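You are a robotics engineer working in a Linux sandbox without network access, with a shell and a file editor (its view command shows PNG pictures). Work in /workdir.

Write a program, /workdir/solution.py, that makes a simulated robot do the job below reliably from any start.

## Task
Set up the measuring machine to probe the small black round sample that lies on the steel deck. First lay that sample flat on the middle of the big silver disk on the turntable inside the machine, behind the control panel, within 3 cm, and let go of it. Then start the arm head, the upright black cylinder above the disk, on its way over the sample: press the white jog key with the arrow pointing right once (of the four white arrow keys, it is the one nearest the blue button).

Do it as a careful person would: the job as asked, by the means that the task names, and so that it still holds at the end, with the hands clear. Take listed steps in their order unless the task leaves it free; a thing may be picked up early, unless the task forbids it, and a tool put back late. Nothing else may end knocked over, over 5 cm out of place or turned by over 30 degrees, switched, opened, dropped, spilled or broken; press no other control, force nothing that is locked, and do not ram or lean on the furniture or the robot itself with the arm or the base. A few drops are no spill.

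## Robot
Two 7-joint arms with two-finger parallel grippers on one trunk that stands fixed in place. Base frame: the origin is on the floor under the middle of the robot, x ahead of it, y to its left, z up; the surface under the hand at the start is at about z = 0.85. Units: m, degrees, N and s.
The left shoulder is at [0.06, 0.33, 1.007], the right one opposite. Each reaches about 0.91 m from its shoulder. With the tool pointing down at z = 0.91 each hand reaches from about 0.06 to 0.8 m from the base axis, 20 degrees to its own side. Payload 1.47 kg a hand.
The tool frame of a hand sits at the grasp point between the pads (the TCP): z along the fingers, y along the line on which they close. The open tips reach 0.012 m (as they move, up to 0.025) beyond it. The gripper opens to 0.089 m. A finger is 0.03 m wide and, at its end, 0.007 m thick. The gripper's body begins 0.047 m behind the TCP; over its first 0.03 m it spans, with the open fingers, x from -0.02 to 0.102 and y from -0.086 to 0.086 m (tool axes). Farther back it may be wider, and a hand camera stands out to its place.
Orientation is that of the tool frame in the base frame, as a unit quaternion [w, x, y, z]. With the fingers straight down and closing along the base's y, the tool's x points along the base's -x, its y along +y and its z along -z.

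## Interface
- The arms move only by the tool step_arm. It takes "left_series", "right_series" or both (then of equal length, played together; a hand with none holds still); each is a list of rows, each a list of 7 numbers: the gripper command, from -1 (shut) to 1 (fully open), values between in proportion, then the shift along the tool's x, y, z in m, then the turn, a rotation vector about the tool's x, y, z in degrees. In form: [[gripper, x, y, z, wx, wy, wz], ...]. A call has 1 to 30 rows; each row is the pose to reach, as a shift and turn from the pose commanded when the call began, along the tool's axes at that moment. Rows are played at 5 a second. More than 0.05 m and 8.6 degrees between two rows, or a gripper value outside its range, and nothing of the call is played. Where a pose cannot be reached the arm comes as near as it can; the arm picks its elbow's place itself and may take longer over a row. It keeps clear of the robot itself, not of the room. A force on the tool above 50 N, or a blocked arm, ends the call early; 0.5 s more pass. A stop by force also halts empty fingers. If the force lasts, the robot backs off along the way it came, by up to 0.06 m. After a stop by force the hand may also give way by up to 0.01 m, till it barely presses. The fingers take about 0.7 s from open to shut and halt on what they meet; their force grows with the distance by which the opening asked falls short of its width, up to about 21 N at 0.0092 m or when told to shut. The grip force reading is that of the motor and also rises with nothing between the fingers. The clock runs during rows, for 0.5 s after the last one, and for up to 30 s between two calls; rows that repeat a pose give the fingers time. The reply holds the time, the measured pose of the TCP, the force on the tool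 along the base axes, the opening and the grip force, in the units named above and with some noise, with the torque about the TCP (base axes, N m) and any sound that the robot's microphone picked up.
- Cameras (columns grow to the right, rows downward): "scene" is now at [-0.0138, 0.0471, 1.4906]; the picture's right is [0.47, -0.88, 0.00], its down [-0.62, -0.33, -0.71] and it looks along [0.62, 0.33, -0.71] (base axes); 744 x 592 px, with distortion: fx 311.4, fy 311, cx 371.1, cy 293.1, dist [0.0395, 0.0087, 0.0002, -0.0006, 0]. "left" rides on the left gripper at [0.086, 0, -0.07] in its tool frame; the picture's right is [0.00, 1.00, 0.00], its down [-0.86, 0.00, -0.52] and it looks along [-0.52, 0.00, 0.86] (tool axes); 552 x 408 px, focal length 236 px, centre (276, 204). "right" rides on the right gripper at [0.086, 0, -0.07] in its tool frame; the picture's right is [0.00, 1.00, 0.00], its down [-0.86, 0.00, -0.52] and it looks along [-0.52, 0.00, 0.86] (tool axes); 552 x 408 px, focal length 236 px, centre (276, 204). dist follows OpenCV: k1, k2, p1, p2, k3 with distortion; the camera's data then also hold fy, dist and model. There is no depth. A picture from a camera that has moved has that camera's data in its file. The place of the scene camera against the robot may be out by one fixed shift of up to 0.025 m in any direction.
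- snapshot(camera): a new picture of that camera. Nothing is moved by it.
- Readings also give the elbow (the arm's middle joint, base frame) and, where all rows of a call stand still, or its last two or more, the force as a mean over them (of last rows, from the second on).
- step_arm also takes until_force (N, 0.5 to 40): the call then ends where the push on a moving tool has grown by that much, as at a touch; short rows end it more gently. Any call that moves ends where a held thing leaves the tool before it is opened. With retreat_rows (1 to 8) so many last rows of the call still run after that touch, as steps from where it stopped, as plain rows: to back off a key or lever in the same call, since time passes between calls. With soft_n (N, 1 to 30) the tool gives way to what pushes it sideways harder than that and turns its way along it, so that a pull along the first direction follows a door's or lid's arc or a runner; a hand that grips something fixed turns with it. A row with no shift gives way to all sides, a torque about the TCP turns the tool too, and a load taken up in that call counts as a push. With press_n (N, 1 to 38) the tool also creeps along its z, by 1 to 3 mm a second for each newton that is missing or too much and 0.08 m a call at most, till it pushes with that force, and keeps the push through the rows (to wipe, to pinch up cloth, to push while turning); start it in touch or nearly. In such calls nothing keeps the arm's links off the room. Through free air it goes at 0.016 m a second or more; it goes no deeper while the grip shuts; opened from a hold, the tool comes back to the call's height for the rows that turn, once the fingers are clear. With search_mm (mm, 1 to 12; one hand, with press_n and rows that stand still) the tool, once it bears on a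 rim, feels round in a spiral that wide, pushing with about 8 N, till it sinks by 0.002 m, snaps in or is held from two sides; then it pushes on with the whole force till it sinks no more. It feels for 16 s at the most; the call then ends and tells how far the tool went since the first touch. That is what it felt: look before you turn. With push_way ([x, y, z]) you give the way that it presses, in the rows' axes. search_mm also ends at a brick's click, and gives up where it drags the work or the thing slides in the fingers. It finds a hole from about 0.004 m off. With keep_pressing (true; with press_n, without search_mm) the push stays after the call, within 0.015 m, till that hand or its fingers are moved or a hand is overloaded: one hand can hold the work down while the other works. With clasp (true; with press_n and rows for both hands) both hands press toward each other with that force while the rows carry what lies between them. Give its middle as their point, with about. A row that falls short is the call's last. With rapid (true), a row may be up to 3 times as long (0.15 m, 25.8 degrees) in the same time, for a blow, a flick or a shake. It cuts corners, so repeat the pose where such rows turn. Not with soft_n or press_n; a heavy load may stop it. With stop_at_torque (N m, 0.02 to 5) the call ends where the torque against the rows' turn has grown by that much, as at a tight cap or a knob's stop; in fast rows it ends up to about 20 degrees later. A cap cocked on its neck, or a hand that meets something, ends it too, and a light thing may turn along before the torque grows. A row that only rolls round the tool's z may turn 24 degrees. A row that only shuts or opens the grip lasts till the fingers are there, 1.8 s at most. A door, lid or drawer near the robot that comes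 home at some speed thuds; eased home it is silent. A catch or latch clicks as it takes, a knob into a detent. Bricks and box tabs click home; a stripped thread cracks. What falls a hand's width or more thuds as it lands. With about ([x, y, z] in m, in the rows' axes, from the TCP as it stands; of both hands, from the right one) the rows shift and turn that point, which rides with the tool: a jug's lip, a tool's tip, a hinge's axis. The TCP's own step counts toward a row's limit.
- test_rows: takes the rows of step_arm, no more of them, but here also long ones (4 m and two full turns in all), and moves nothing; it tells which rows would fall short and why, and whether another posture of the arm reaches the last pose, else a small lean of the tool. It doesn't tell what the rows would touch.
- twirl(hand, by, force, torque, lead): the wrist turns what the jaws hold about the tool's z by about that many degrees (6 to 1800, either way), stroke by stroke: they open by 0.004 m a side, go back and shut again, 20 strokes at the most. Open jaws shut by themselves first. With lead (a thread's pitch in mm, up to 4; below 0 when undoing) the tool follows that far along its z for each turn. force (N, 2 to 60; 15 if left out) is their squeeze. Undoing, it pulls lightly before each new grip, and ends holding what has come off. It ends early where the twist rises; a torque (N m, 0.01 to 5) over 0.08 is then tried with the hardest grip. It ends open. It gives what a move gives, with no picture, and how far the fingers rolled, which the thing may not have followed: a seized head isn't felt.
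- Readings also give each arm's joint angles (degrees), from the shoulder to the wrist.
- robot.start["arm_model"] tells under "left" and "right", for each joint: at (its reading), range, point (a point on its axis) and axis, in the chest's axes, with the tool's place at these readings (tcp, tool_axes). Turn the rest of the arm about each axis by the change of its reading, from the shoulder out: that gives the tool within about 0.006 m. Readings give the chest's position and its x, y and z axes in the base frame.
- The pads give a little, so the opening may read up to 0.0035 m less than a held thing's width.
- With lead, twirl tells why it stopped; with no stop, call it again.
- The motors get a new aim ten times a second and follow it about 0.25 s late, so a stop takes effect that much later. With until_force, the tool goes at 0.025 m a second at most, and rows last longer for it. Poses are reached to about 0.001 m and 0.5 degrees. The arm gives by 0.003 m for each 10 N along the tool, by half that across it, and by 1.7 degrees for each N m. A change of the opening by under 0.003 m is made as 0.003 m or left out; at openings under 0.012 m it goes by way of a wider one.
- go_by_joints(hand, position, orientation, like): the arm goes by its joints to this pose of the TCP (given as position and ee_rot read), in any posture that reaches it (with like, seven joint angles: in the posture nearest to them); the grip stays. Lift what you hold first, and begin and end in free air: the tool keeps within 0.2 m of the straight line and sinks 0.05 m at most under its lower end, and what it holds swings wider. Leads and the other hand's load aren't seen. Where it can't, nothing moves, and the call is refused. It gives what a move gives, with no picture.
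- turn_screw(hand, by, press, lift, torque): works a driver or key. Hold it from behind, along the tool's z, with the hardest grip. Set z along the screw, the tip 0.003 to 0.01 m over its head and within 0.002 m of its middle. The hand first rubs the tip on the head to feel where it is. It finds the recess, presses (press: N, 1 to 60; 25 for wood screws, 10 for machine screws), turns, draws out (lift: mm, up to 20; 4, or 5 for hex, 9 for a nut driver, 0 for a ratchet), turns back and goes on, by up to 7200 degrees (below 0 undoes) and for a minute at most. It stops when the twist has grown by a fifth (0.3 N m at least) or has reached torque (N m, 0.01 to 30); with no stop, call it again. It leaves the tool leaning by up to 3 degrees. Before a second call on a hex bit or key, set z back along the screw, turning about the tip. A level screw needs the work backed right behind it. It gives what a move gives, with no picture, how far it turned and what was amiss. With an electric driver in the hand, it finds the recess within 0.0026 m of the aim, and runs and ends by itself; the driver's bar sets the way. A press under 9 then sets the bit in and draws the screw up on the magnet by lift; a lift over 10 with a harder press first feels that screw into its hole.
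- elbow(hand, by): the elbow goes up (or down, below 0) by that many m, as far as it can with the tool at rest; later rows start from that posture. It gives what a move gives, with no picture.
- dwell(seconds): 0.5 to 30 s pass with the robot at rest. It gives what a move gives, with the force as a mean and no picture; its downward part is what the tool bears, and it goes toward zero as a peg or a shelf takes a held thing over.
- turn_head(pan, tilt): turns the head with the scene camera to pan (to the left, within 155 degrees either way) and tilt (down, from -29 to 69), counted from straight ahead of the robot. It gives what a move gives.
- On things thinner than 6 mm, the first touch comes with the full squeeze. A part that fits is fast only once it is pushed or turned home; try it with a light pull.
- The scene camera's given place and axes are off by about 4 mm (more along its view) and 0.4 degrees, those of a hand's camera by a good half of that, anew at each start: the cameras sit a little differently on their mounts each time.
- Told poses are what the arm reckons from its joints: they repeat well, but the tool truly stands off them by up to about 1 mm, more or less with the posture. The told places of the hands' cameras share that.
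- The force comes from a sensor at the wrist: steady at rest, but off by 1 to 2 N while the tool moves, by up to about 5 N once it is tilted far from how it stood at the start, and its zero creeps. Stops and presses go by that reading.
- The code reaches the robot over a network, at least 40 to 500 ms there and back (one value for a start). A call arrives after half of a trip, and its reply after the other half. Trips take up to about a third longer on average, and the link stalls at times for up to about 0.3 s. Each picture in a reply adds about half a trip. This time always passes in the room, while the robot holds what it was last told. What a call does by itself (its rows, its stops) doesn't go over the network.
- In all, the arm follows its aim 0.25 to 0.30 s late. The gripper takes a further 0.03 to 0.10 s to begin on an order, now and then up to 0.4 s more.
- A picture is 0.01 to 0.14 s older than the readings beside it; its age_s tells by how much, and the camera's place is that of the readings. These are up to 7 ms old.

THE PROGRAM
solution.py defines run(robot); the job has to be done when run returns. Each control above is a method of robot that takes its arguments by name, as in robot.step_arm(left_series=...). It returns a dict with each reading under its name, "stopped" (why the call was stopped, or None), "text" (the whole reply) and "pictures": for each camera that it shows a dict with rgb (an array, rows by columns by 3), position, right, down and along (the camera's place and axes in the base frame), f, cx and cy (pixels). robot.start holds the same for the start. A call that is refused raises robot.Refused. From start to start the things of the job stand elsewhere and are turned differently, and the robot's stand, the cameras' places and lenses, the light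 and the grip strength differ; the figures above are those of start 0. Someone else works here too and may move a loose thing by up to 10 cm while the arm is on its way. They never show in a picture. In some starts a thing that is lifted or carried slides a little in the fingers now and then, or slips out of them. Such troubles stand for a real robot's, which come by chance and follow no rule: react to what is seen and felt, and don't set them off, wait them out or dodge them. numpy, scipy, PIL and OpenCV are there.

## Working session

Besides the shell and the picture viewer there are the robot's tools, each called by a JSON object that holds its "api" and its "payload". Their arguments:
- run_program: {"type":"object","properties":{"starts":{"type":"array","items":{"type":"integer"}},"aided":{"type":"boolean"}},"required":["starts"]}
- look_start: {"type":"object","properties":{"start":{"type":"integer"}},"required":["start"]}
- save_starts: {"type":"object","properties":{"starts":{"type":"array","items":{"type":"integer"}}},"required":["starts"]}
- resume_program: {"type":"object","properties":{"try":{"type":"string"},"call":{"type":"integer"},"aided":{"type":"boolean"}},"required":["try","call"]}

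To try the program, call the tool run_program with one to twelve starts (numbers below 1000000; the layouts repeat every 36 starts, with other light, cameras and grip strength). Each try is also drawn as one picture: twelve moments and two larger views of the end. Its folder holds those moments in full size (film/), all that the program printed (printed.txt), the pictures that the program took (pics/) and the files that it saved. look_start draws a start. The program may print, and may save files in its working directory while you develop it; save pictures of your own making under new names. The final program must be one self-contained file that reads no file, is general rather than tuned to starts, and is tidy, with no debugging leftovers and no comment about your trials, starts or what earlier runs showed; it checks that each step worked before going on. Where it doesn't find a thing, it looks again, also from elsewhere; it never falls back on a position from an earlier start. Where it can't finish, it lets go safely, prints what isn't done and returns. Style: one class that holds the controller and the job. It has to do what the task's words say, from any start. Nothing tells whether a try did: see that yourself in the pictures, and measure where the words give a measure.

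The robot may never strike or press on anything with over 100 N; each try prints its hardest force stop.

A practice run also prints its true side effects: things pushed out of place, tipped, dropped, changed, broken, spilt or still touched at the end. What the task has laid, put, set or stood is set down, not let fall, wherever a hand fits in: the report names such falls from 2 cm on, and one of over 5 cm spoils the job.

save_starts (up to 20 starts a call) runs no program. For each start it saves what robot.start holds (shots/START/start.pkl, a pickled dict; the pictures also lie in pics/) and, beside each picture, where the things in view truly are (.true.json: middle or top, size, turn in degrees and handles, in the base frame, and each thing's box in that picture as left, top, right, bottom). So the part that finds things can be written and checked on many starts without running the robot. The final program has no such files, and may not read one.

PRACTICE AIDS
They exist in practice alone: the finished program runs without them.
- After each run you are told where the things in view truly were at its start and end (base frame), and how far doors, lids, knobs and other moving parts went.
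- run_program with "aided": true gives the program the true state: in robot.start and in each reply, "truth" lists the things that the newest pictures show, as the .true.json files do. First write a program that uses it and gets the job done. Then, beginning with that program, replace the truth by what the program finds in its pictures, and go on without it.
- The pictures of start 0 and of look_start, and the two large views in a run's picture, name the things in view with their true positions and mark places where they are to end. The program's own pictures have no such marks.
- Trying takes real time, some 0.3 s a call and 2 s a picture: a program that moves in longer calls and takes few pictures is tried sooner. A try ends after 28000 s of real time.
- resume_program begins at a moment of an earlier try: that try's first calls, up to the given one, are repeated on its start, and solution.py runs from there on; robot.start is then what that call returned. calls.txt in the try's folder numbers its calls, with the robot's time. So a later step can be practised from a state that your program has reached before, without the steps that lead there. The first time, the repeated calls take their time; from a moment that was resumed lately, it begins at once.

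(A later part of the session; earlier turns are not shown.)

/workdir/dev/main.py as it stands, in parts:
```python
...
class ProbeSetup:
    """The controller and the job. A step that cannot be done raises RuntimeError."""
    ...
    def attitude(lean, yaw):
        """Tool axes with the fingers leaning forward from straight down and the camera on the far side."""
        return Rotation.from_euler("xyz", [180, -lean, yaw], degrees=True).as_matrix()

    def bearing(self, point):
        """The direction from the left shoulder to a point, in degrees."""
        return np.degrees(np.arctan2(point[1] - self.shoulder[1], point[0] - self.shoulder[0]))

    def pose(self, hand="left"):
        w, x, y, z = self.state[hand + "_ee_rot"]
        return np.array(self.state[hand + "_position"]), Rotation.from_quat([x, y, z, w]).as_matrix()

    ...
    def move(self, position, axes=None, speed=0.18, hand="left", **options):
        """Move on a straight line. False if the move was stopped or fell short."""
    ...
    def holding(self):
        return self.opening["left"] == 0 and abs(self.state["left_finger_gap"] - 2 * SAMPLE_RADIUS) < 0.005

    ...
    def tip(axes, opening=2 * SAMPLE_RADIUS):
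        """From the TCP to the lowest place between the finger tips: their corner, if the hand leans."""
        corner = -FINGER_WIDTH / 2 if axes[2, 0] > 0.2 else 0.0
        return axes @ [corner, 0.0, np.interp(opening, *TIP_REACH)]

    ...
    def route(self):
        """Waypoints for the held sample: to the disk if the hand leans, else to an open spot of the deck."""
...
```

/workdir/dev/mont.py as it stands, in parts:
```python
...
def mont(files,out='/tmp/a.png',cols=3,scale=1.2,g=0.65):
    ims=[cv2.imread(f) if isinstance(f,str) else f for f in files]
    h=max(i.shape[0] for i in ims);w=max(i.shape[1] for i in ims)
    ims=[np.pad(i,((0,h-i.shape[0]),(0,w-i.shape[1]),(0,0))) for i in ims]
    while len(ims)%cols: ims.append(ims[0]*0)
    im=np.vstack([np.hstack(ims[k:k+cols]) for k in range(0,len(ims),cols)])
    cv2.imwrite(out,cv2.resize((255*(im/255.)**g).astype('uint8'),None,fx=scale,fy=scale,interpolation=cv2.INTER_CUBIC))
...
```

```bash
cd /workdir; cat > dev/r1.py <<'E'
import pickle
def run(robot):
    J=ProbeSetup(robot);J.opening['left']=0.0;J.disk=np.array([0.9026,0.1763,0.9993]);J.lean=45;L=[]
    def rep(tag):
        o=robot.snapshot(camera='left');tr=o['truth'];tr=tr['things'] if isinstance(tr,dict) else tr
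        s=[t for t in tr if 'graphite' in t['name']]
        p,a=J.pose();t=p+J.tip(a)
        L.append((o['pictures']['left'],p,a,s));pickle.dump(L,open('L.pkl','wb'))
        print(J.state['time_s'],t.round(3),J.state['left_finger_gap'],J.state['left_gripper_force'],s and (((s[0]['centre']-t)*1000).round(),s[0]['tilt']),J.state['stopped'])
    rep('start')
    for place,axes in J.route():
        p0,a0=J.pose();n=int(np.linalg.norm(place-J.tip(axes)-p0)/0.1)+1
        for k in range(1,n+1):
            q=p0+(place-J.tip(axes)-p0)*k/n
            J.move(q,J.attitude(45,J.bearing(q)));rep('')
            if not J.holding():return
E
cat dev/main.py dev/r1.py > solution.py
```

```text
(no output)
```

{"api": "resume_program", "payload": {"try": "006_start1", "call": 48, "aided": true}}

```text
start 1: the program ran to its end; ended at 78 s after 17 calls; force stops 0; side effects: none; picture: runs/008_start1/film.png
truly, at the start (base frame, m): graphite sample middle [0.403, 0.141, 0.857], turned -94.0 degrees; middle of the circular disk top [0.9, 0.182, 0.998], turned -90.0 degrees; jog right key middle [0.472, 0.178, 0.885], slid to -0.0 (shut 0.0, open 0.002); scan key middle [0.468, -0.035, 0.885], slid to -0.0 (shut 0.0, open 0.002); measure key middle [0.468, 0.015, 0.885], slid to -0.0 (shut 0.0, open 0.002); zero key middle [0.468, 0.065, 0.885], slid to -0.0 (shut 0.0, open 0.002); emergency stop middle [0.547, -0.028, 0.905], slid to -0.0 (shut 0.0, open 0.006); home key middle [0.468, 0.115, 0.885], slid to -0.0 (shut 0.0, open 0.002); alumina sample middle [0.477, -0.189, 0.859], turned -90.0 degrees; steel sample middle [0.539, -0.158, 0.858], turned -90.0 degrees; jog down key middle [0.454, 0.214, 0.885], slid to -0.0 (shut 0.0, open 0.002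); jog up key middle [0.493, 0.214, 0.885], slid to -0.0 (shut 0.0, open 0.002); spray bottle trigger middle [0.54, -0.353, 1.075], turned to -0.0 degrees (shut 0.0, open 20.0); jog left key middle [0.472, 0.25, 0.885], slid to -0.0 (shut 0.0, open 0.002); speed dial middle [0.487, 0.312, 0.89], turned to 60.0 degrees (shut 0.0, open 120.0); sample tray middle [0.508, -0.22, 0.854], turned -90.0 degrees
truly, at the end (base frame, m): graphite sample middle [0.84, 0.192, 1.005], turned -54.0 degrees; middle of the circular disk top [0.9, 0.182, 0.998], turned -90.0 degrees; jog right key middle [0.472, 0.178, 0.885], slid to -0.0 (shut 0.0, open 0.002); circular disk middle [0.9, 0.182, 0.996], turned -90.0 degrees; turntable middle [0.9, 0.182, 0.962], turned to -0.0 degrees (shut 0.0, open 360.0); front disk clamp middle [0.738, 0.189, 1.002], turned to 0.0 degrees (shut 0.0, open 90.0); stage middle [0.871, 0.214, 0.923], slid to 0.0 (shut 0.0, open 0.06); sensor drum middle [0.897, 0.039, 1.141], turned to 0.0 degrees (shut 0.0, open 10.0); left disk clamp middle [0.984, 0.321, 1.002], turned to 0.0 degrees (shut 0.0, open 90.0); black sensor lead middle [0.88, 0.1, 1.235]; right disk clamp middle [0.983, 0.043, 1.002], turned to 0.0 degrees (shut 0.0, open 90.0); black filter lead middle [0.892, 0.094, 1.241]; second belt pulley middle [0.798, 0.406, 0.963], turned to 0.0 degrees (shut 0.0, open 360.0); third belt pulley middle [0.978, 0.406, 0.963], turned to -0.0 degrees (shut 0.0, open 360.0); grey drum cable middle [0.993, -0.051, 1.065]; spray bottle trigger middle [0.54, -0.353, 1.075], turned to -0.0 degrees (shut 0.0, open 20.0)
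truly, parts that move: jog right key slides from 0 (shut) to 2 (open) mm: -0 at the start, -0 to -0 on the way, -0 at the end; scan key slides from 0 (shut) to 2 (open) mm: -0 at the start, -0 to -0 on the way, -0 at the end; measure key slides from 0 (shut) to 2 (open) mm: -0 at the start, -0 to -0 on the way, -0 at the end; zero key slides from 0 (shut) to 2 (open) mm: -0 at the start, -0 to -0 on the way, -0 at the end; emergency stop slides from 0 (shut) to 6 (open) mm: -0 at the start, -0 to -0 on the way, -0 at the end; home key slides from 0 (shut) to 2 (open) mm: -0 at the start, -0 to -0 on the way, -0 at the end; jog down key slides from 0 (shut) to 2 (open) mm: -0 at the start, -0 to -0 on the way, -0 at the end; jog up key slides from 0 (shut) to 2 (open) mm: -0 at the start, -0 to -0 on the way, -0 at the end
66.4 [ 0.356 -0.025  0.852] 0.0393 27.0 (array([-2.,  2.,  5.]), 0) None
67.7 [ 0.355 -0.026  0.932] 0.0393 27.3 (array([-1.,  3.,  5.]), 0) None
69.1 [0.422 0.022 0.952] 0.0393 27.0 (array([-2.,  2.,  6.]), 0) None
70.5 [0.488 0.07  0.972] 0.0393 26.9 (array([-2.,  3.,  6.]), 0) None
71.9 [0.554 0.12  0.995] 0.0393 26.4 (array([-2.,  2.,  5.]), 0) None
73.2 [0.62  0.167 1.013] 0.0393 27.0 (array([-3.,  2.,  5.]), 1) None
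74.5 [0.686 0.216 1.035] 0.0384 25.1 (array([-3.,  1., -1.]), 2) None
75.9 [0.785 0.198 1.035] 0.0384 25.9 (array([-3., -0., -0.]), 1) None
77.4 [0.844 0.187 1.026] 0.0 15.9 (array([ -4.,   5., -21.]), 0) stopped in row 2 (left hand): the held thing left the tool; the commanded pose is now the measured one
```

```bash
cd /workdir; cat dev/main.py
```

```text
"""Lay the black sample on the middle of the turntable's disk, then press the jog-right key once.

The left hand does the work and measures everything with its own camera. The disk lies so deep in
the machine that the hand reaches it only when it leans forward, so the sample has to be gripped
with that same lean to come down flat. Where there is no room to lean, the upright hand first sets
the sample down on an open spot of the deck.
"""
import itertools

import cv2
import numpy as np
np.set_printoptions(precision=4,suppress=True)
from scipy.spatial.transform import Rotation

UP = np.array([0.0, 0.0, 1.0])

# The gripper. TIP_REACH: how far the tips stand beyond the TCP, against the opening.
FULL_OPENING = 0.089
GRASP_OPENING = 0.062
FINGER_WIDTH = 0.03
TIP_REACH = ([0.0, 0.04, 0.055, 0.07, 0.089], [0.0245, 0.0242, 0.0218, 0.0186, 0.012])

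# Round things are known by their rims: (radius, top, foot, sign). Heights count from the thing's
# top face; the sign is +1 where the outside is brighter than the inside.
SAMPLE_RADIUS = 0.02
SAMPLE_HEIGHT = 0.014
DISK_RADIUS = 0.15
SAMPLE_RIMS = [(SAMPLE_RADIUS, 0.0, -SAMPLE_HEIGHT, 1)]
TURNTABLE_RIMS = [(DISK_RADIUS, 0.0, -0.003, -1), (0.154, -0.021, -0.021, 1), (0.191, -0.019, -0.019, -1)]

# The control panel. BUTTONS: hue range in degrees and distance to the right of the blue button.
BUTTONS = {"blue": (195, 240, 0.0), "green": (120, 175, 0.10), "yellow": (30, 60, 0.15)}
KEY_HEIGHT = 0.038
PANEL_FRONT = 0.031
NOMINAL_DECK = 0.85

# The leaning hand needs this distance from its shoulder and from the panel's front.
LEAN_RADIUS = 0.42
LEAN_CLEARANCE = 0.055


class ProbeSetup:
    """The controller and the job. A step that cannot be done raises RuntimeError."""

    def __init__(self, robot):
        self.robot = robot
        self.state = dict(robot.start)
        self.opening = {"left": FULL_OPENING, "right": FULL_OPENING}
        chest = np.array(self.state["chest position"])
        self.shoulder = chest + self.state["arm_model"]["left"]["point"][0]
        self.deck = NOMINAL_DECK
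        self.blue = self.ahead = self.rightward = None
        self.disk = self.lean = None
        self.todo = ["lay the sample on the middle of the disk", "press the jog-right key"]

    # ------------------------------------------------------------------ moving

    @staticmethod
    def attitude(lean, yaw):
        """Tool axes with the fingers leaning forward from straight down and the camera on the far side."""
        return Rotation.from_euler("xyz", [180, -lean, yaw], degrees=True).as_matrix()

    def bearing(self, point):
        """The direction from the left shoulder to a point, in degrees."""
        return np.degrees(np.arctan2(point[1] - self.shoulder[1], point[0] - self.shoulder[0]))

    def pose(self, hand="left"):
        w, x, y, z = self.state[hand + "_ee_rot"]
        return np.array(self.state[hand + "_position"]), Rotation.from_quat([x, y, z, w]).as_matrix()

    def rows(self, waypoints, speed, hand="left"):
        """Rows that lead on straight lines through the (position, axes) waypoints."""
        origin, frame = self.pose(hand)
        command = 2 * self.opening[hand] / FULL_OPENING - 1
        rows, here, axes = [], origin, frame
        for there, new_axes in waypoints:
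            turn = Rotation.from_matrix(axes.T @ new_axes).as_rotvec()
            count = int(max(np.linalg.norm(there - here) * 5 / speed, np.degrees(np.linalg.norm(turn)) / 7)) + 1
            for part in np.arange(1, count + 1) / count:
                shift = frame.T @ (here + part * (there - here) - origin)
                total = Rotation.from_matrix(frame.T @ axes) * Rotation.from_rotvec(part * turn)
                rows.append([command, *shift.tolist(), *total.as_rotvec(degrees=True).tolist()])
            here, axes = there, new_axes
        return rows

    def play(self, rows, hand="left", **options):
        reply = self.robot.step_arm(**{hand + "_series": rows}, **options)
        self.state.update(reply)
        return reply

    def move(self, position, axes=None, speed=0.18, hand="left", **options):
        """Move on a straight line. False if the move was stopped or fell short."""
        position = np.asarray(position, float)
        axes = self.pose(hand)[1] if axes is None else axes
        for _ in range(4):
            rows = self.rows([(position, axes)], speed, hand)
            if self.play(rows[:30], hand, **options)["stopped"]:
                return False
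            here, frame = self.pose(hand)
            if np.linalg.norm(here - position) < 0.004 and Rotation.from_matrix(frame.T @ axes).magnitude() < 0.03:
                return True
        return False

    def go(self, position, axes=None, speed=0.18, hand="left"):
        """A move through free air that has to arrive."""
        if not self.move(position, axes, speed, hand):
            raise RuntimeError(f"the {hand} hand did not get to {np.round(position, 3)}")

    def rise(self, height):
        """Lift the hand straight up to at least this height."""
        here = self.pose()[0]
        if here[2] < height - 0.002:
            self.move([here[0], here[1], height], speed=0.12)

    def feel_down(self, depth, force=3.0):
        """Lower the hand slowly. True if something stopped it within that depth."""
        floor = self.pose()[0] - depth * UP
        return not self.move(floor, speed=0.012, until_force=force)

    def grip(self, opening):
        if opening != self.opening["left"]:
            self.opening["left"] = opening
            self.play([[2 * opening / FULL_OPENING - 1, 0, 0, 0, 0, 0, 0]] * 2)

    def holding(self):
        return self.opening["left"] == 0 and abs(self.state["left_finger_gap"] - 2 * SAMPLE_RADIUS) < 0.005

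    @staticmethod
    def tip(axes, opening=2 * SAMPLE_RADIUS):
        """From the TCP to the lowest place between the finger tips: their corner, if the hand leans."""
        corner = -FINGER_WIDTH / 2 if axes[2, 0] > 0.2 else 0.0
        return axes @ [corner, 0.0, np.interp(opening, *TIP_REACH)]

    def make_ready(self):
        """Put the right hand aside and bring the left one over the deck, its camera on the far side."""
        self.go(self.shoulder * [1, -1, 1] + [0.24, 0.03, 0.26], self.attitude(0, 160), hand="right")
        x, y, z, w = Rotation.from_matrix(self.attitude(15, 0)).as_quat()
        self.state.update(self.robot.go_by_joints(
            hand="left", position=(self.shoulder + [0.30, -0.11, 0.11]).tolist(),
            orientation=[w, x, y, z], like=[20, -30, 0, 125, 0, 60, 20]))

    # ------------------------------------------------------------------ pictures

    def look(self):
        view = dict(self.robot.snapshot(camera="left")["pictures"]["left"])
        return self.prepare(view)

    @staticmethod
    def prepare(view):
        """Add the picture's log brightness, in which edges weigh the same under any light."""
        grey = cv2.GaussianBlur(view["rgb"].astype(np.float32).mean(axis=2), (0, 0), 0.8)
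        view["shade"] = np.log(grey + 0.1 * float(np.median(grey)) + 1)
        return view

    def look_from(self, position, lean, yaw=0.0):
        self.go(position, self.attitude(lean, yaw))
        return self.look()

    @staticmethod
    def read(view, points, layer="shade"):
        """A layer of the picture where these points (rows by columns by 3) appear."""
        offset = points - view["position"]
        depth = np.maximum(offset @ view["along"], 1e-3)
        u = view["cx"] + view["f"] * (offset @ view["right"]) / depth
        v = view["cy"] + view["f"] * (offset @ view["down"]) / depth
        height, width = view[layer].shape[:2]
        u, v = np.clip(u, -1, width).astype(np.float32), np.clip(v, -1, height).astype(np.float32)
        outside = np.nan if view[layer].dtype == np.float32 else 0
        return cv2.remap(view[layer], u, v, cv2.INTER_LINEAR, borderValue=outside)

    @staticmethod
    def grid(centre, half, cell):
        """Points of a level square round the centre, rows along x and columns along y."""
        steps = np.arange(-round(half / cell), round(half / cell) + 1) * cell
        x, y = np.meshgrid(steps, steps, indexing="ij")
        return np.stack([x, y, 0 * x], axis=-1) + centre

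    @staticmethod
    def blobs(mask, points, least, most):
        """The middles of the mask's compact patches whose area in square metres is within these limits."""
        cell = points[1, 0, 0] - points[0, 0, 0]
        _, _, stats, middles = cv2.connectedComponentsWithStats(mask.astype(np.uint8))
        return [points[0, 0] + [row * cell, column * cell, 0.0]
                for (_, _, width, height, area), (column, row) in zip(stats[1:], middles[1:])
                if least < area * cell ** 2 < most and area > 0.25 * max(width, height) ** 2]

    @staticmethod
    def triangulate(views, points):
        """Where the lines from each camera through its point meet."""
        matrix, vector = np.zeros((3, 3)), np.zeros(3)
        for view, point in zip(views, points):
            ray = (point - view["position"]) / np.linalg.norm(point - view["position"])
            across = np.eye(3) - np.outer(ray, ray)
            matrix += across
            vector += across @ point
        return np.linalg.solve(matrix, vector)

    def rim_votes(self, view, rims, centre, half, cell):
        """For each point of a level grid, how much of the rims would show if the thing stood there."""
        votes = 0.0
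        for radius, top, foot, sign in rims:
            pad = int(radius / cell) + 3
            plan = self.read(view, self.grid(centre + (top + foot) / 2 * UP, (round(half / cell) + pad) * cell, cell))
            slopes = np.nan_to_num(np.gradient(cv2.GaussianBlur(plan, (0, 0), 0.8)))
            slopes /= np.hypot(*slopes) + 0.02
            x, y = np.mgrid[-pad:pad + 1, -pad:pad + 1]
            ring = np.maximum(0, 1.2 - np.abs(np.hypot(x, y) - radius / cell))
            for slope, outward in zip(slopes, (x, y)):
                kernel = sign * ring * outward / (ring.sum() * radius / cell)
                votes = votes + cv2.filter2D(slope, -1, kernel)[pad:-pad, pad:-pad]
        return votes / len(rims)

    def rim_scores(self, views, rims, centres):
        """How well the rims' outlines match the pictures, up to 1, for each of the centres."""
        angles = np.linspace(0, 2 * np.pi, 60, endpoint=False)
        outward = np.stack([np.cos(angles), np.sin(angles), 0 * angles], axis=-1)
        scores = []
        for view, (radius, top, foot, sign) in itertools.product(views, rims):
            edge = centres[:, None] + radius * outward
            wall_shows = np.sum((view["position"] - edge) * outward, axis=-1) > 0
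            edge[..., 2] += np.where(wall_shows, foot, top)
            step = 1.3 * np.linalg.norm(view["position"] - centres[0]) / view["f"] * outward
            contrast = self.read(view, edge + step) - self.read(view, edge - step)
            scores.append(np.nan_to_num(np.tanh(sign * contrast / 0.15)).mean(axis=1))
        return np.mean(scores, axis=0)

    def fit_rims(self, views, rims, centre, keep_height):
        """Climb from a rough centre to the best one nearby. Gives that and its score."""
        heights = [0] if keep_height else [-1, 0, 1]
        moves = np.array(list(itertools.product(range(-2, 3), range(-2, 3), heights)), float)
        for size in (0.002, 0.002, 0.001, 0.001, 0.001, 0.0005, 0.0005):
            centres = centre + size * moves * [1, 1, 2]
            scores = self.rim_scores(views, rims, centres)
            centre = centres[scores.argmax()]
        return centre, scores.max()

    def find_round(self, views, rims, around, half, heights, cell, plausible=lambda centre: True):
        """The best match for a round thing within a square: the middle of its top face and its score."""
        peaks = []
        for height in heights:
            centre = np.array([around[0], around[1], height])
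            votes = np.mean([self.rim_votes(view, rims, centre, half, cell) for view in views], axis=0)
            summit = (votes >= cv2.dilate(votes, np.ones((9, 9)))) & (votes > 0.1)
            peaks += zip(votes[summit], self.grid(centre, half, cell)[summit])
        peaks.sort(key=lambda peak: -peak[0])
        rough = itertools.islice(filter(plausible, (centre for _, centre in peaks)), 12)
        fits = [self.fit_rims(views, rims, centre, len(heights) == 1) for centre in rough]
        return max((fit for fit in fits if plausible(fit[0])), key=lambda fit: fit[1], default=(None, 0.0))

    # ------------------------------------------------------------------ the panel

    def see_buttons(self, view):
        """The blue, green and yellow buttons in their row, as seen on the keys' level; or None."""
        points = self.grid(np.array([*view["position"][:2], self.deck + KEY_HEIGHT]), 0.4, 0.0015)
        pixels = view["rgb"].reshape(-1, 3)[::7].astype(np.float32)
        white = np.median(pixels[pixels.sum(axis=1) >= np.median(pixels.sum(axis=1))], axis=0)
        plan = cv2.GaussianBlur(self.read(view, points, "rgb").astype(np.float32), (0, 0), 1.0) / white
        hue, saturation, value = cv2.split(cv2.cvtColor(plan, cv2.COLOR_RGB2HSV))
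        coloured = (saturation > 0.28) & (value > 0.35)
        spots = [self.blobs(coloured & (hue > low) & (hue < high), points, 1.5e-4, 9e-4)
                 for low, high, _ in BUTTONS.values()]
        places = np.array([place for _, _, place in BUTTONS.values()])
        for row in map(np.array, itertools.product(*spots)):
            span = row[-1] - row[0]
            straight = row[0] + np.outer(places / places[-1], span)
            if abs(np.linalg.norm(span) / places[-1] - 1) < 0.25 and np.abs(row - straight).max() < 0.005:
                return row
        return None

    def find_panel(self):
        """Measure the panel's place and turn from two sides. Gives the views, which also show the deck."""
        views, rows = [], []
        for forward, leftward in ((0.30, -0.11), (0.30, -0.25), (0.38, -0.18), (0.36, 0.05), (0.34, -0.42)):
            view = self.look_from(self.shoulder + [forward, leftward, 0.11], 15)
            row = self.see_buttons(view)
            if row is not None:
                views.append(view)
                rows.append(row)
            if len(views) >= 2:
                blue, _, yellow = (self.triangulate(views[-2:], points) for points in zip(*rows[-2:]))
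                span = (yellow - blue) * [1, 1, 0]
                if abs(np.linalg.norm(span) - BUTTONS["yellow"][2]) < 0.008:
                    self.blue, self.rightward = blue, span / np.linalg.norm(span)
                    self.ahead = np.cross(UP, self.rightward)
                    self.deck = blue[2] - KEY_HEIGHT
                    return views[-2:]
        raise RuntimeError("the control panel was not found")

    def by_panel(self, ahead, rightward, up):
        """A point given from the blue button, along the panel's own axes."""
        return self.blue + ahead * self.ahead + rightward * self.rightward + up * UP

    def gap_to_panel(self, point):
        """How far a point lies in front of the panel's front face; below 0 behind it."""
        return (self.blue - point) @ self.ahead - PANEL_FRONT

    def see_jog_key(self, view):
        """Of the four white keys with a black arrow, the one nearest the blue button; or None."""
        points = self.grid(self.blue, 0.2, 0.0005)
        plan = np.nan_to_num(self.read(view, points))
        paper = cv2.morphologyEx(plan, cv2.MORPH_CLOSE, np.ones((31, 31)))
        ink = cv2.morphologyEx((paper - plan > 0.45).astype(np.uint8), cv2.MORPH_OPEN, np.ones((5, 5)))
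        angles = np.linspace(0, 2 * np.pi, 24, endpoint=False)
        collar = 0.0085 * np.stack([np.cos(angles), np.sin(angles), 0 * angles], axis=-1)
        arrows = [spot for spot in self.blobs(ink, points, 2e-5, 1.2e-4)
                  if self.read(view, spot + collar[None]).min() > self.read(view, spot[None, None])[0, 0] + 0.45]
        for group in map(np.array, itertools.combinations(arrows, 4)):
            middle = group.mean(axis=0)
            group = group[np.argsort(np.linalg.norm(group - self.blue, axis=1))]
            opposite = np.linalg.norm(group[0] + group[3] - 2 * middle) < 0.008
            key = group[0] - middle
            if opposite and 0.02 < key @ self.rightward < 0.05 and abs(key @ self.ahead) < 0.008:
                return group[0]
        return None

    # ------------------------------------------------------------------ the disk and the sample

    def see_disk(self, views):
        """The middle of the disk's top, sought behind the panel; or None."""
        heights = self.deck + np.arange(0.06, 0.24, 0.006)
        centre, score = self.find_round(views, TURNTABLE_RIMS, self.by_panel(0.4, 0, 0), 0.25, heights, 0.003)
        print("  disk", score)
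        return centre if score > 0.35 else None

    def find_disk(self):
        """Measure the disk from over the panel's back, and choose the least lean that reaches it."""
        views = []
        for ahead, rightward, up in ((0.10, 0.02, 0.31), (0.20, -0.09, 0.28), (0.12, -0.17, 0.30), (0.18, 0.04, 0.34)):
            position = self.by_panel(ahead, rightward, up)
            views.append(self.look_from(position, 57, self.bearing(position) / 2))
            self.disk = self.see_disk(views[-2:]) if len(views) >= 2 else None
            if self.disk is not None:
                break
        else:
            raise RuntimeError("the disk was not found")
        for self.lean in (45, 50, 55):
            axes = self.attitude(self.lean, self.bearing(self.disk))
            rows = self.rows([(self.disk - self.tip(axes) + 0.04 * UP, axes)], speed=0.2)
            if "fall short" not in self.robot.test_rows(left_series=rows)["text"]:
                return
        raise RuntimeError("the disk is out of reach")

    def see_sample(self, views, around, half, heights):
        """The middle of the sample's top: a plain dark round of the right size; or None."""
        face = self.grid(np.zeros(3), 0.014, 0.001)
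        inside = np.linalg.norm(face, axis=-1) < 0.014
        dark = [np.percentile(view["shade"], 75) - 0.3 for view in views]

        def plausible(centre):
            if self.gap_to_panel(centre) < 0.01 and centre[2] < self.blue[2] - 0.005:
                return False
            shades = [cv2.GaussianBlur(self.read(view, centre + face), (0, 0), 1.5)[inside] for view in views]
            return all(shade.std() < 0.1 and shade.mean() < limit for shade, limit in zip(shades, dark))

        centre, score = self.find_round(views, SAMPLE_RIMS, around, half, heights, 0.002, plausible)
        print("  sample", centre, score)
        return centre if score > 0.65 else None

    def see_sample_on_deck(self, views):
        around = np.mean([view["position"] for view in views], axis=0)
        return self.see_sample(views, around, 0.3, self.deck + SAMPLE_HEIGHT + np.array([-0.006, 0.0, 0.006]))

    def search_sample(self):
        """Look over the deck for the sample, from one pair of places after another."""
        self.rise(self.deck + 0.2)
        self.grip(FULL_OPENING)
        for rightward in (0.0, 0.22, -0.22):
            views = [self.look_from(self.by_panel(-0.12, rightward + side, 0.22), 15) for side in (-0.06, 0.06)]
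            sample = self.see_sample_on_deck(views)
            if sample is not None:
                return sample
        raise RuntimeError("the sample was not found")

    # ------------------------------------------------------------------ handling the sample

    def room_to_lean(self, sample):
        return (np.linalg.norm((sample - self.shoulder)[:2]) > LEAN_RADIUS
                and abs(self.gap_to_panel(sample)) > LEAN_CLEARANCE)

    def open_spot(self):
        """The nearest place along the panel's front where the hand has ample room to lean."""
        spot = self.by_panel(-PANEL_FRONT - LEAN_CLEARANCE - 0.025, -0.1, -KEY_HEIGHT)
        while np.linalg.norm((spot - self.shoulder)[:2]) < LEAN_RADIUS + 0.04:
            spot = spot + 0.005 * self.rightward
        return spot

    def grasp_attitude(self, sample):
        if self.room_to_lean(sample):
            return self.attitude(self.lean, self.bearing(sample))
        return self.attitude(0, np.degrees(np.arctan2(self.ahead[1], self.ahead[0])))

    def hover_over(self, sample):
        """Follow the sample till it lies right under the open fingers. Gives its place, or None."""
        self.grip(GRASP_OPENING)
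        for _ in range(5):
            axes = self.grasp_attitude(sample)
            hover = sample - self.tip(axes) + 0.04 * UP
            if axes[2, 0] < 0.2 and 0 < self.gap_to_panel(sample) < 0.07:
                hover += (0.07 - self.gap_to_panel(sample)) * (0.5 * UP - self.ahead)
            if np.linalg.norm((self.pose()[0] - hover)[:2]) > 0.03:
                self.rise(hover[2] + 0.04)
                self.go(hover + 0.04 * UP, axes)
            self.go(hover, axes)
            seen = self.see_sample([self.look()], sample, 0.12, [sample[2]])
            if seen is None or np.linalg.norm(seen - sample) < 0.008:
                return seen
            sample = seen
        return None

    def pick(self, sample):
        """Grip the sample as low as the surface under it allows. True if it is between the pads."""
        axes = self.pose()[1]
        grasp = sample - SAMPLE_HEIGHT * UP - self.tip(axes)
        if not self.move(grasp + 0.026 * UP, axes, speed=0.08) or not self.feel_down(0.04):
            return False
        touch = self.pose()[0]
        surface = touch[2] + self.tip(axes, GRASP_OPENING)[2]
        if surface > sample[2] - 0.003:
            return False
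        self.move([grasp[0], grasp[1], surface - self.tip(axes)[2] + 0.001], axes, speed=0.03)
        self.grip(0.0)
        return self.holding()

    def carry(self, waypoints):
        """Take the sample's foot through these (place, axes) waypoints. True if it is still held."""
        for place, axes in waypoints:
            arrived = self.move(place - self.tip(axes), axes, speed=0.15)
            if not self.holding():
                return False
            if not arrived:
                return False
        return True

    def set_down(self):
        """Lower the sample till it rests, let go and look at it from above. Gives its place, or None."""
        if not self.feel_down(0.05):
            raise RuntimeError("nothing was felt under the sample")
        here, axes = self.pose()
        sample = here + self.tip(axes) + (SAMPLE_HEIGHT - 0.001) * UP
        self.grip(GRASP_OPENING)
        self.go(here + 0.035 * UP, speed=0.08)
        return self.see_sample([self.look()], sample, 0.12, [sample[2]])

    def route(self):
        """Waypoints for the held sample: to the disk if the hand leans, else to an open spot of the deck."""
        here, axes = self.pose()
        foot = here + self.tip(axes)
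        if axes[2, 0] < 0.2:
            return [(foot + 0.018 * UP, axes), (self.open_spot() + 0.018 * UP, axes)]
        over_disk = self.disk + 0.018 * UP
        toward = (self.disk - self.shoulder) * [1, 1, 0] / np.linalg.norm((self.disk - self.shoulder)[:2])
        gate = self.disk - 0.22 * toward + 0.035 * UP
        places = [foot + 0.08 * UP, gate, gate + 0.10 * toward, over_disk]
        return [(place, self.attitude(self.lean, self.bearing(place))) for place in places]

    def lay_sample(self, sample):
        for _ in range(8):
            if sample is None:
                sample = self.search_sample()
            sample = self.hover_over(sample)
            print("hover", sample, self.state["time_s"])
            if sample is None or not self.pick(sample) or not self.carry(self.route()):
                print("lost", self.pose()[0], self.state["left_finger_gap"], self.state["stopped"])
                self.grip(GRASP_OPENING)
                sample = None
                continue
            sample = self.set_down()
            print("down", sample)
            if sample is not None and np.linalg.norm((sample - self.disk)[:2]) < 0.015:
                return
        raise RuntimeError("the sample did not get onto the disk")

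    # ------------------------------------------------------------------ the key

    def leave_machine(self):
        here = self.pose()[0]
        back = here - 0.25 * self.ahead
        self.go([back[0], back[1], self.disk[2] + 0.09], self.attitude(self.lean, self.bearing(back)))

    def press_key(self):
        yaw = np.degrees(np.arctan2(self.ahead[1], self.ahead[0]))
        for ahead, rightward, up in ((-0.03, -0.08, 0.10), (-0.04, -0.04, 0.13), (-0.02, -0.12, 0.08)):
            key = self.see_jog_key(self.look_from(self.by_panel(ahead, rightward, up), 15, yaw))
            if key is not None:
                break
        else:
            raise RuntimeError("the jog-right key was not found")
        print("key", key)
        axes = self.attitude(0, yaw)
        self.grip(0.0)
        above = key - self.tip(axes, 0.0) + 0.012 * UP
        self.go(above + 0.03 * UP, axes)
        self.go(above, axes, speed=0.06)
        rows = self.rows([(above - 0.02 * UP, axes)], speed=0.008)
        rows += [[*rows[-1][:3], rows[-1][3] - back, *rows[-1][4:]] for back in (0.008, 0.016)]
        reply = self.play(rows, until_force=5.0, retreat_rows=2)
        print(reply.get("heard"), reply["stopped"], reply["left_position"])
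        self.look()

    # ------------------------------------------------------------------ the job

    def run(self):
        self.make_ready()
        sample = self.see_sample_on_deck(self.find_panel())
        self.find_disk()
        print(self.blue, self.rightward, sample, self.disk, self.lean)
        self.lay_sample(sample)
        self.leave_machine()
        self.press_key()
        self.rise(self.deck + 0.2)
        self.go(self.shoulder + [0.30, -0.11, 0.11], self.attitude(15, 0))


def run(robot):
    ProbeSetup(robot).run()
```

```bash
cd /workdir; ls; ls runs; ls dev; cat dev/t1.py; cat dev/mont.py; cat dev/r1.py
```

```text
dev
pics
runs
shots
solution.py
start0
tab.py
003_start0
004_start0
005_start0
005_start10
005_start7
006_start1
006_start2
006_start3
006_start4
007_start1
008_start1
base.py
e1.py
e2.py
e3.py
g1.py
g2.py
geo.py
k1.py
kin.py
main.py
mont.py
r1.py
t1.py
t2.py
import sys,pickle,json,time,numpy as np
sys.path.insert(0,'/workdir')
import solution as S
np.set_printoptions(precision=4,suppress=True,linewidth=200)
class R: start=pickle.load(open('/workdir/shots/0/start.pkl','rb'))
def setup(J,dy):
    J.blue=np.array([0.468,0.115+dy,0.888]);J.rightward=np.array([0,-1.,0]);J.ahead=np.array([1.,0,0])
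if __name__=='__main__':
  for s,dy in [(0,0),(7,0),(10,.05)]:
    J=S.ProbeSetup(R);V={k:J.prepare(v) for k,v in pickle.load(open(f'/workdir/runs/005_start{s}/shots.pkl','rb')).items()}
    rows=[J.see_buttons(V[k]) for k in ('o0','o1')]
    print([J.triangulate([V['o0'],V['o1']],p) for p in zip(*rows)]);setup(J,dy)
    t=time.time();print('disk',J.find_round([V['d0'],V['d1']],S.TURNTABLE_RIMS,J.by_panel(.4,0,0),.25,.85+np.arange(0.06,0.24,0.006),0.003)[:1],time.time()-t)
    t=time.time();print('sample',J.see_sample_on_deck([V['o0'],V['o1']]),V['o0']['truth']['graphite sample']['centre'],time.time()-t)
    for k in ['uh0','ul0','u3','th0','tl0','tg','p0','p1','p2']:
        c=np.array(V[k]['truth']['graphite sample']['centre'])+[0,0,.007]
        f=J.find_round([V[k]],S.SAMPLE_RIMS,c,.12,[c[2]],.002);r=J.see_sample([V[k]],c,.12,[c[2]])
        print(' ',k,None if r is None else r-c,[(round(float(b),2),round(float(np.linalg.norm(a-c)),3)) for a,b in f[:3]])
    print('key',[J.see_jog_key(V[k]) for k in ['o0','o1','o2','k0','k1']])
import sys,cv2,numpy as np
def mont(files,out='/tmp/a.png',cols=3,scale=1.2,g=0.65):
    ims=[cv2.imread(f) if isinstance(f,str) else f for f in files]
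    h=max(i.shape[0] for i in ims);w=max(i.shape[1] for i in ims)
    ims=[np.pad(i,((0,h-i.shape[0]),(0,w-i.shape[1]),(0,0))) for i in ims]
    while len(ims)%cols: ims.append(ims[0]*0)
    im=np.vstack([np.hstack(ims[k:k+cols]) for k in range(0,len(ims),cols)])
    cv2.imwrite(out,cv2.resize((255*(im/255.)**g).astype('uint8'),None,fx=scale,fy=scale,interpolation=cv2.INTER_CUBIC))
if __name__=='__main__':
    mont(sys.argv[3:],cols=int(sys.argv[1]),scale=float(sys.argv[2]))
import pickle
def run(robot):
    J=ProbeSetup(robot);J.opening['left']=0.0;J.disk=np.array([0.9026,0.1763,0.9993]);J.lean=45;L=[]
    def rep(tag):
        o=robot.snapshot(camera='left');tr=o['truth'];tr=tr['things'] if isinstance(tr,dict) else tr
        s=[t for t in tr if 'graphite' in t['name']]
        p,a=J.pose();t=p+J.tip(a)
        L.append((o['pictures']['left'],p,a,s));pickle.dump(L,open('L.pkl','wb'))
        print(J.state['time_s'],t.round(3),J.state['left_finger_gap'],J.state['left_gripper_force'],s and (((s[0]['centre']-t)*1000).round(),s[0]['tilt']),J.state['stopped'])
    rep('start')
    for place,axes in J.route():
        p0,a0=J.pose();n=int(np.linalg.norm(place-J.tip(axes)-p0)/0.1)+1
        for k in range(1,n+1):
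            q=p0+(place-J.tip(axes)-p0)*k/n
            J.move(q,J.attitude(45,J.bearing(q)));rep('')
            if not J.holding():return
```

```bash
cd /workdir; cat runs/008_start1/printed.txt | head -30; python3 - <<'E'
import pickle,sys,cv2,numpy as np
sys.path.insert(0,'dev')
from mont import mont
L=pickle.load(open('runs/008_start1/L.pkl','rb'))
print(len(L))
mont([cv2.cvtColor(l[0]['rgb'],cv2.COLOR_RGB2BGR) for l in L],cols=3,scale=0.9)
E
```

```text
66.4 [ 0.356 -0.025  0.852] 0.0393 27.0 (array([-2.,  2.,  5.]), 0) None
67.7 [ 0.355 -0.026  0.932] 0.0393 27.3 (array([-1.,  3.,  5.]), 0) None
69.1 [0.422 0.022 0.952] 0.0393 27.0 (array([-2.,  2.,  6.]), 0) None
70.5 [0.488 0.07  0.972] 0.0393 26.9 (array([-2.,  3.,  6.]), 0) None
71.9 [0.554 0.12  0.995] 0.0393 26.4 (array([-2.,  2.,  5.]), 0) None
73.2 [0.62  0.167 1.013] 0.0393 27.0 (array([-3.,  2.,  5.]), 1) None
74.5 [0.686 0.216 1.035] 0.0384 25.1 (array([-3.,  1., -1.]), 2) None
75.9 [0.785 0.198 1.035] 0.0384 25.9 (array([-3., -0., -0.]), 1) None
77.4 [0.844 0.187 1.026] 0.0 15.9 (array([ -4.,   5., -21.]), 0) stopped in row 2 (left hand): the held thing left the tool; the commanded pose is now the measured one
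9
```

View /tmp/a.png

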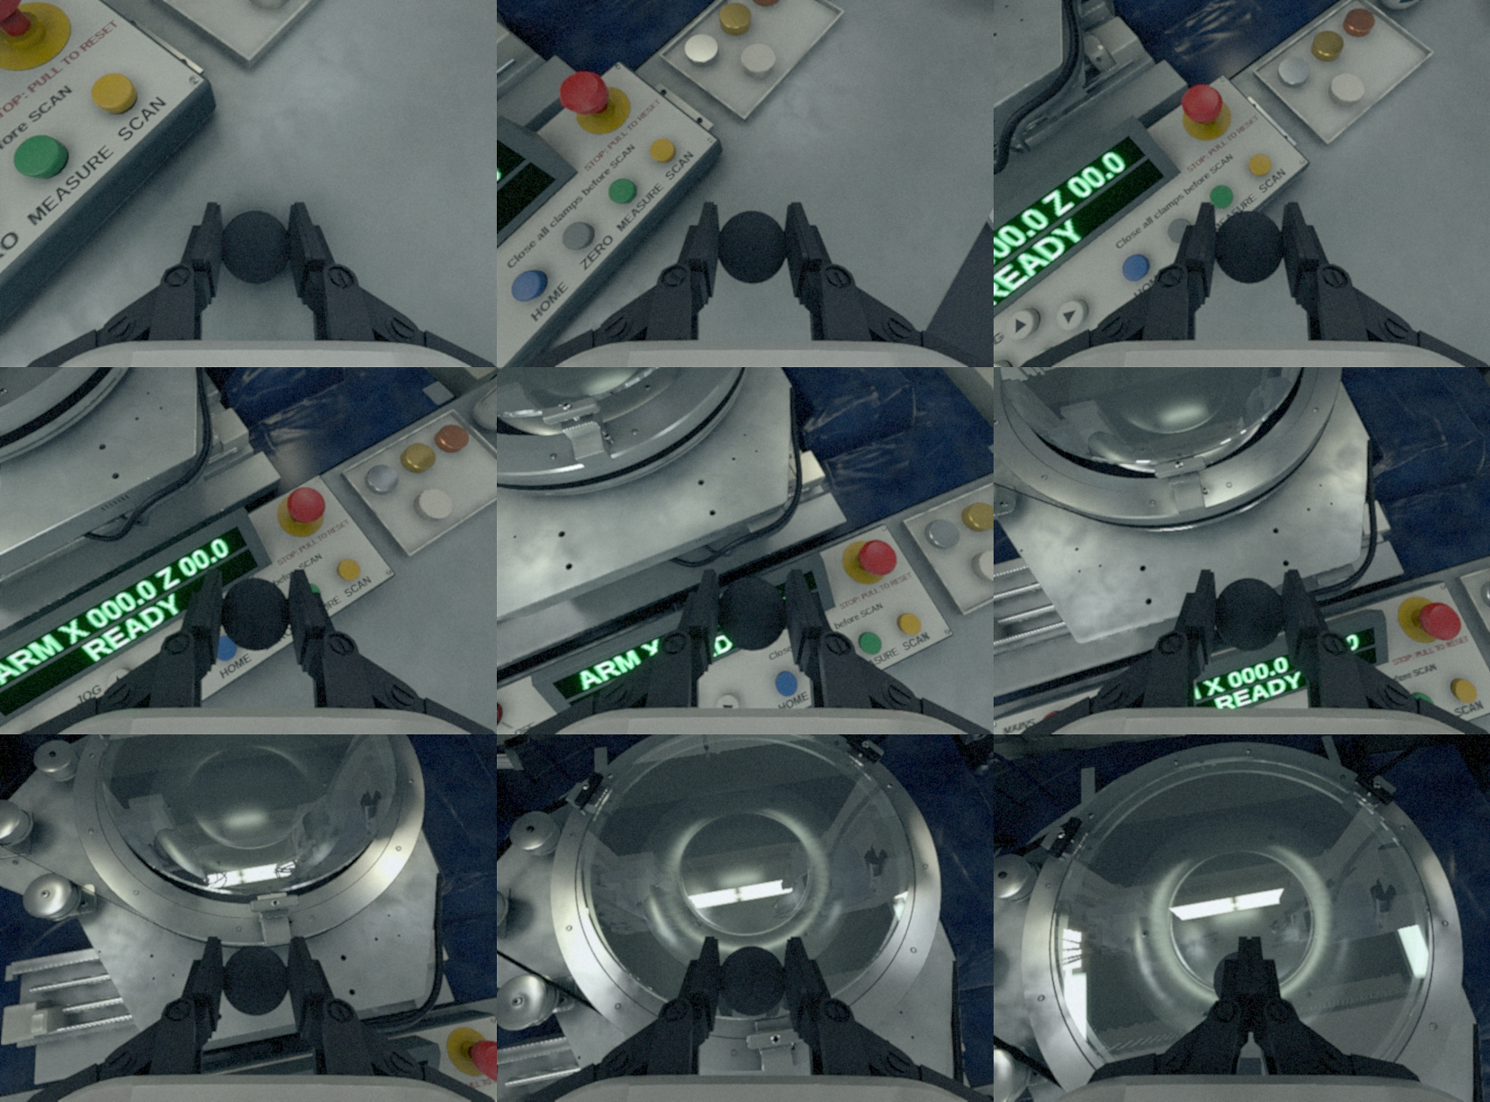

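```bash
cd /workdir; python3 - <<'E'
import pickle,sys,cv2,numpy as np
sys.path.insert(0,'dev')
from mont import mont
ims=[]
for s in (0,7,10):
    V=pickle.load(open(f'runs/005_start{s}/shots.pkl','rb'))
    if s==0: print(V['o0'].keys())
    m=np.max([V[k]['rgb'] for k in ('o0','o1','d0','d1')],axis=0)
    ims.append(cv2.cvtColor(m[200:400,120:432],cv2.COLOR_RGB2BGR))
    ims.append(cv2.cvtColor(V['o0']['rgb'][200:400,120:432],cv2.COLOR_RGB2BGR))
mont(ims,cols=2,scale=2.2,g=0.8)
E
cat shots/0/pics/*left.json | head -40; ls shots/0 shots/0/pics
```

```text
dict_keys(['position', 'right', 'down', 'along', 'f', 'cx', 'cy', 'age_s', 'rgb', 'truth', 'pose'])
{"position": [0.2363, 0.2227, 1.2641], "right": [0.0017, 1.0, 0.0002], "down": [0.8555, -0.0015, 0.5178], "along": [0.5178, -0.0007, -0.8555], "f": 235.8, "cx": 276.0, "cy": 204.0, "age_s": 0.092}shots/0:
pics
start.pkl

shots/0/pics:
000_left.json
000_left.png
000_left.true.json
000_right.json
000_right.png
000_right.true.json
000_scene.json
000_scene.png
000_scene.true.json
```

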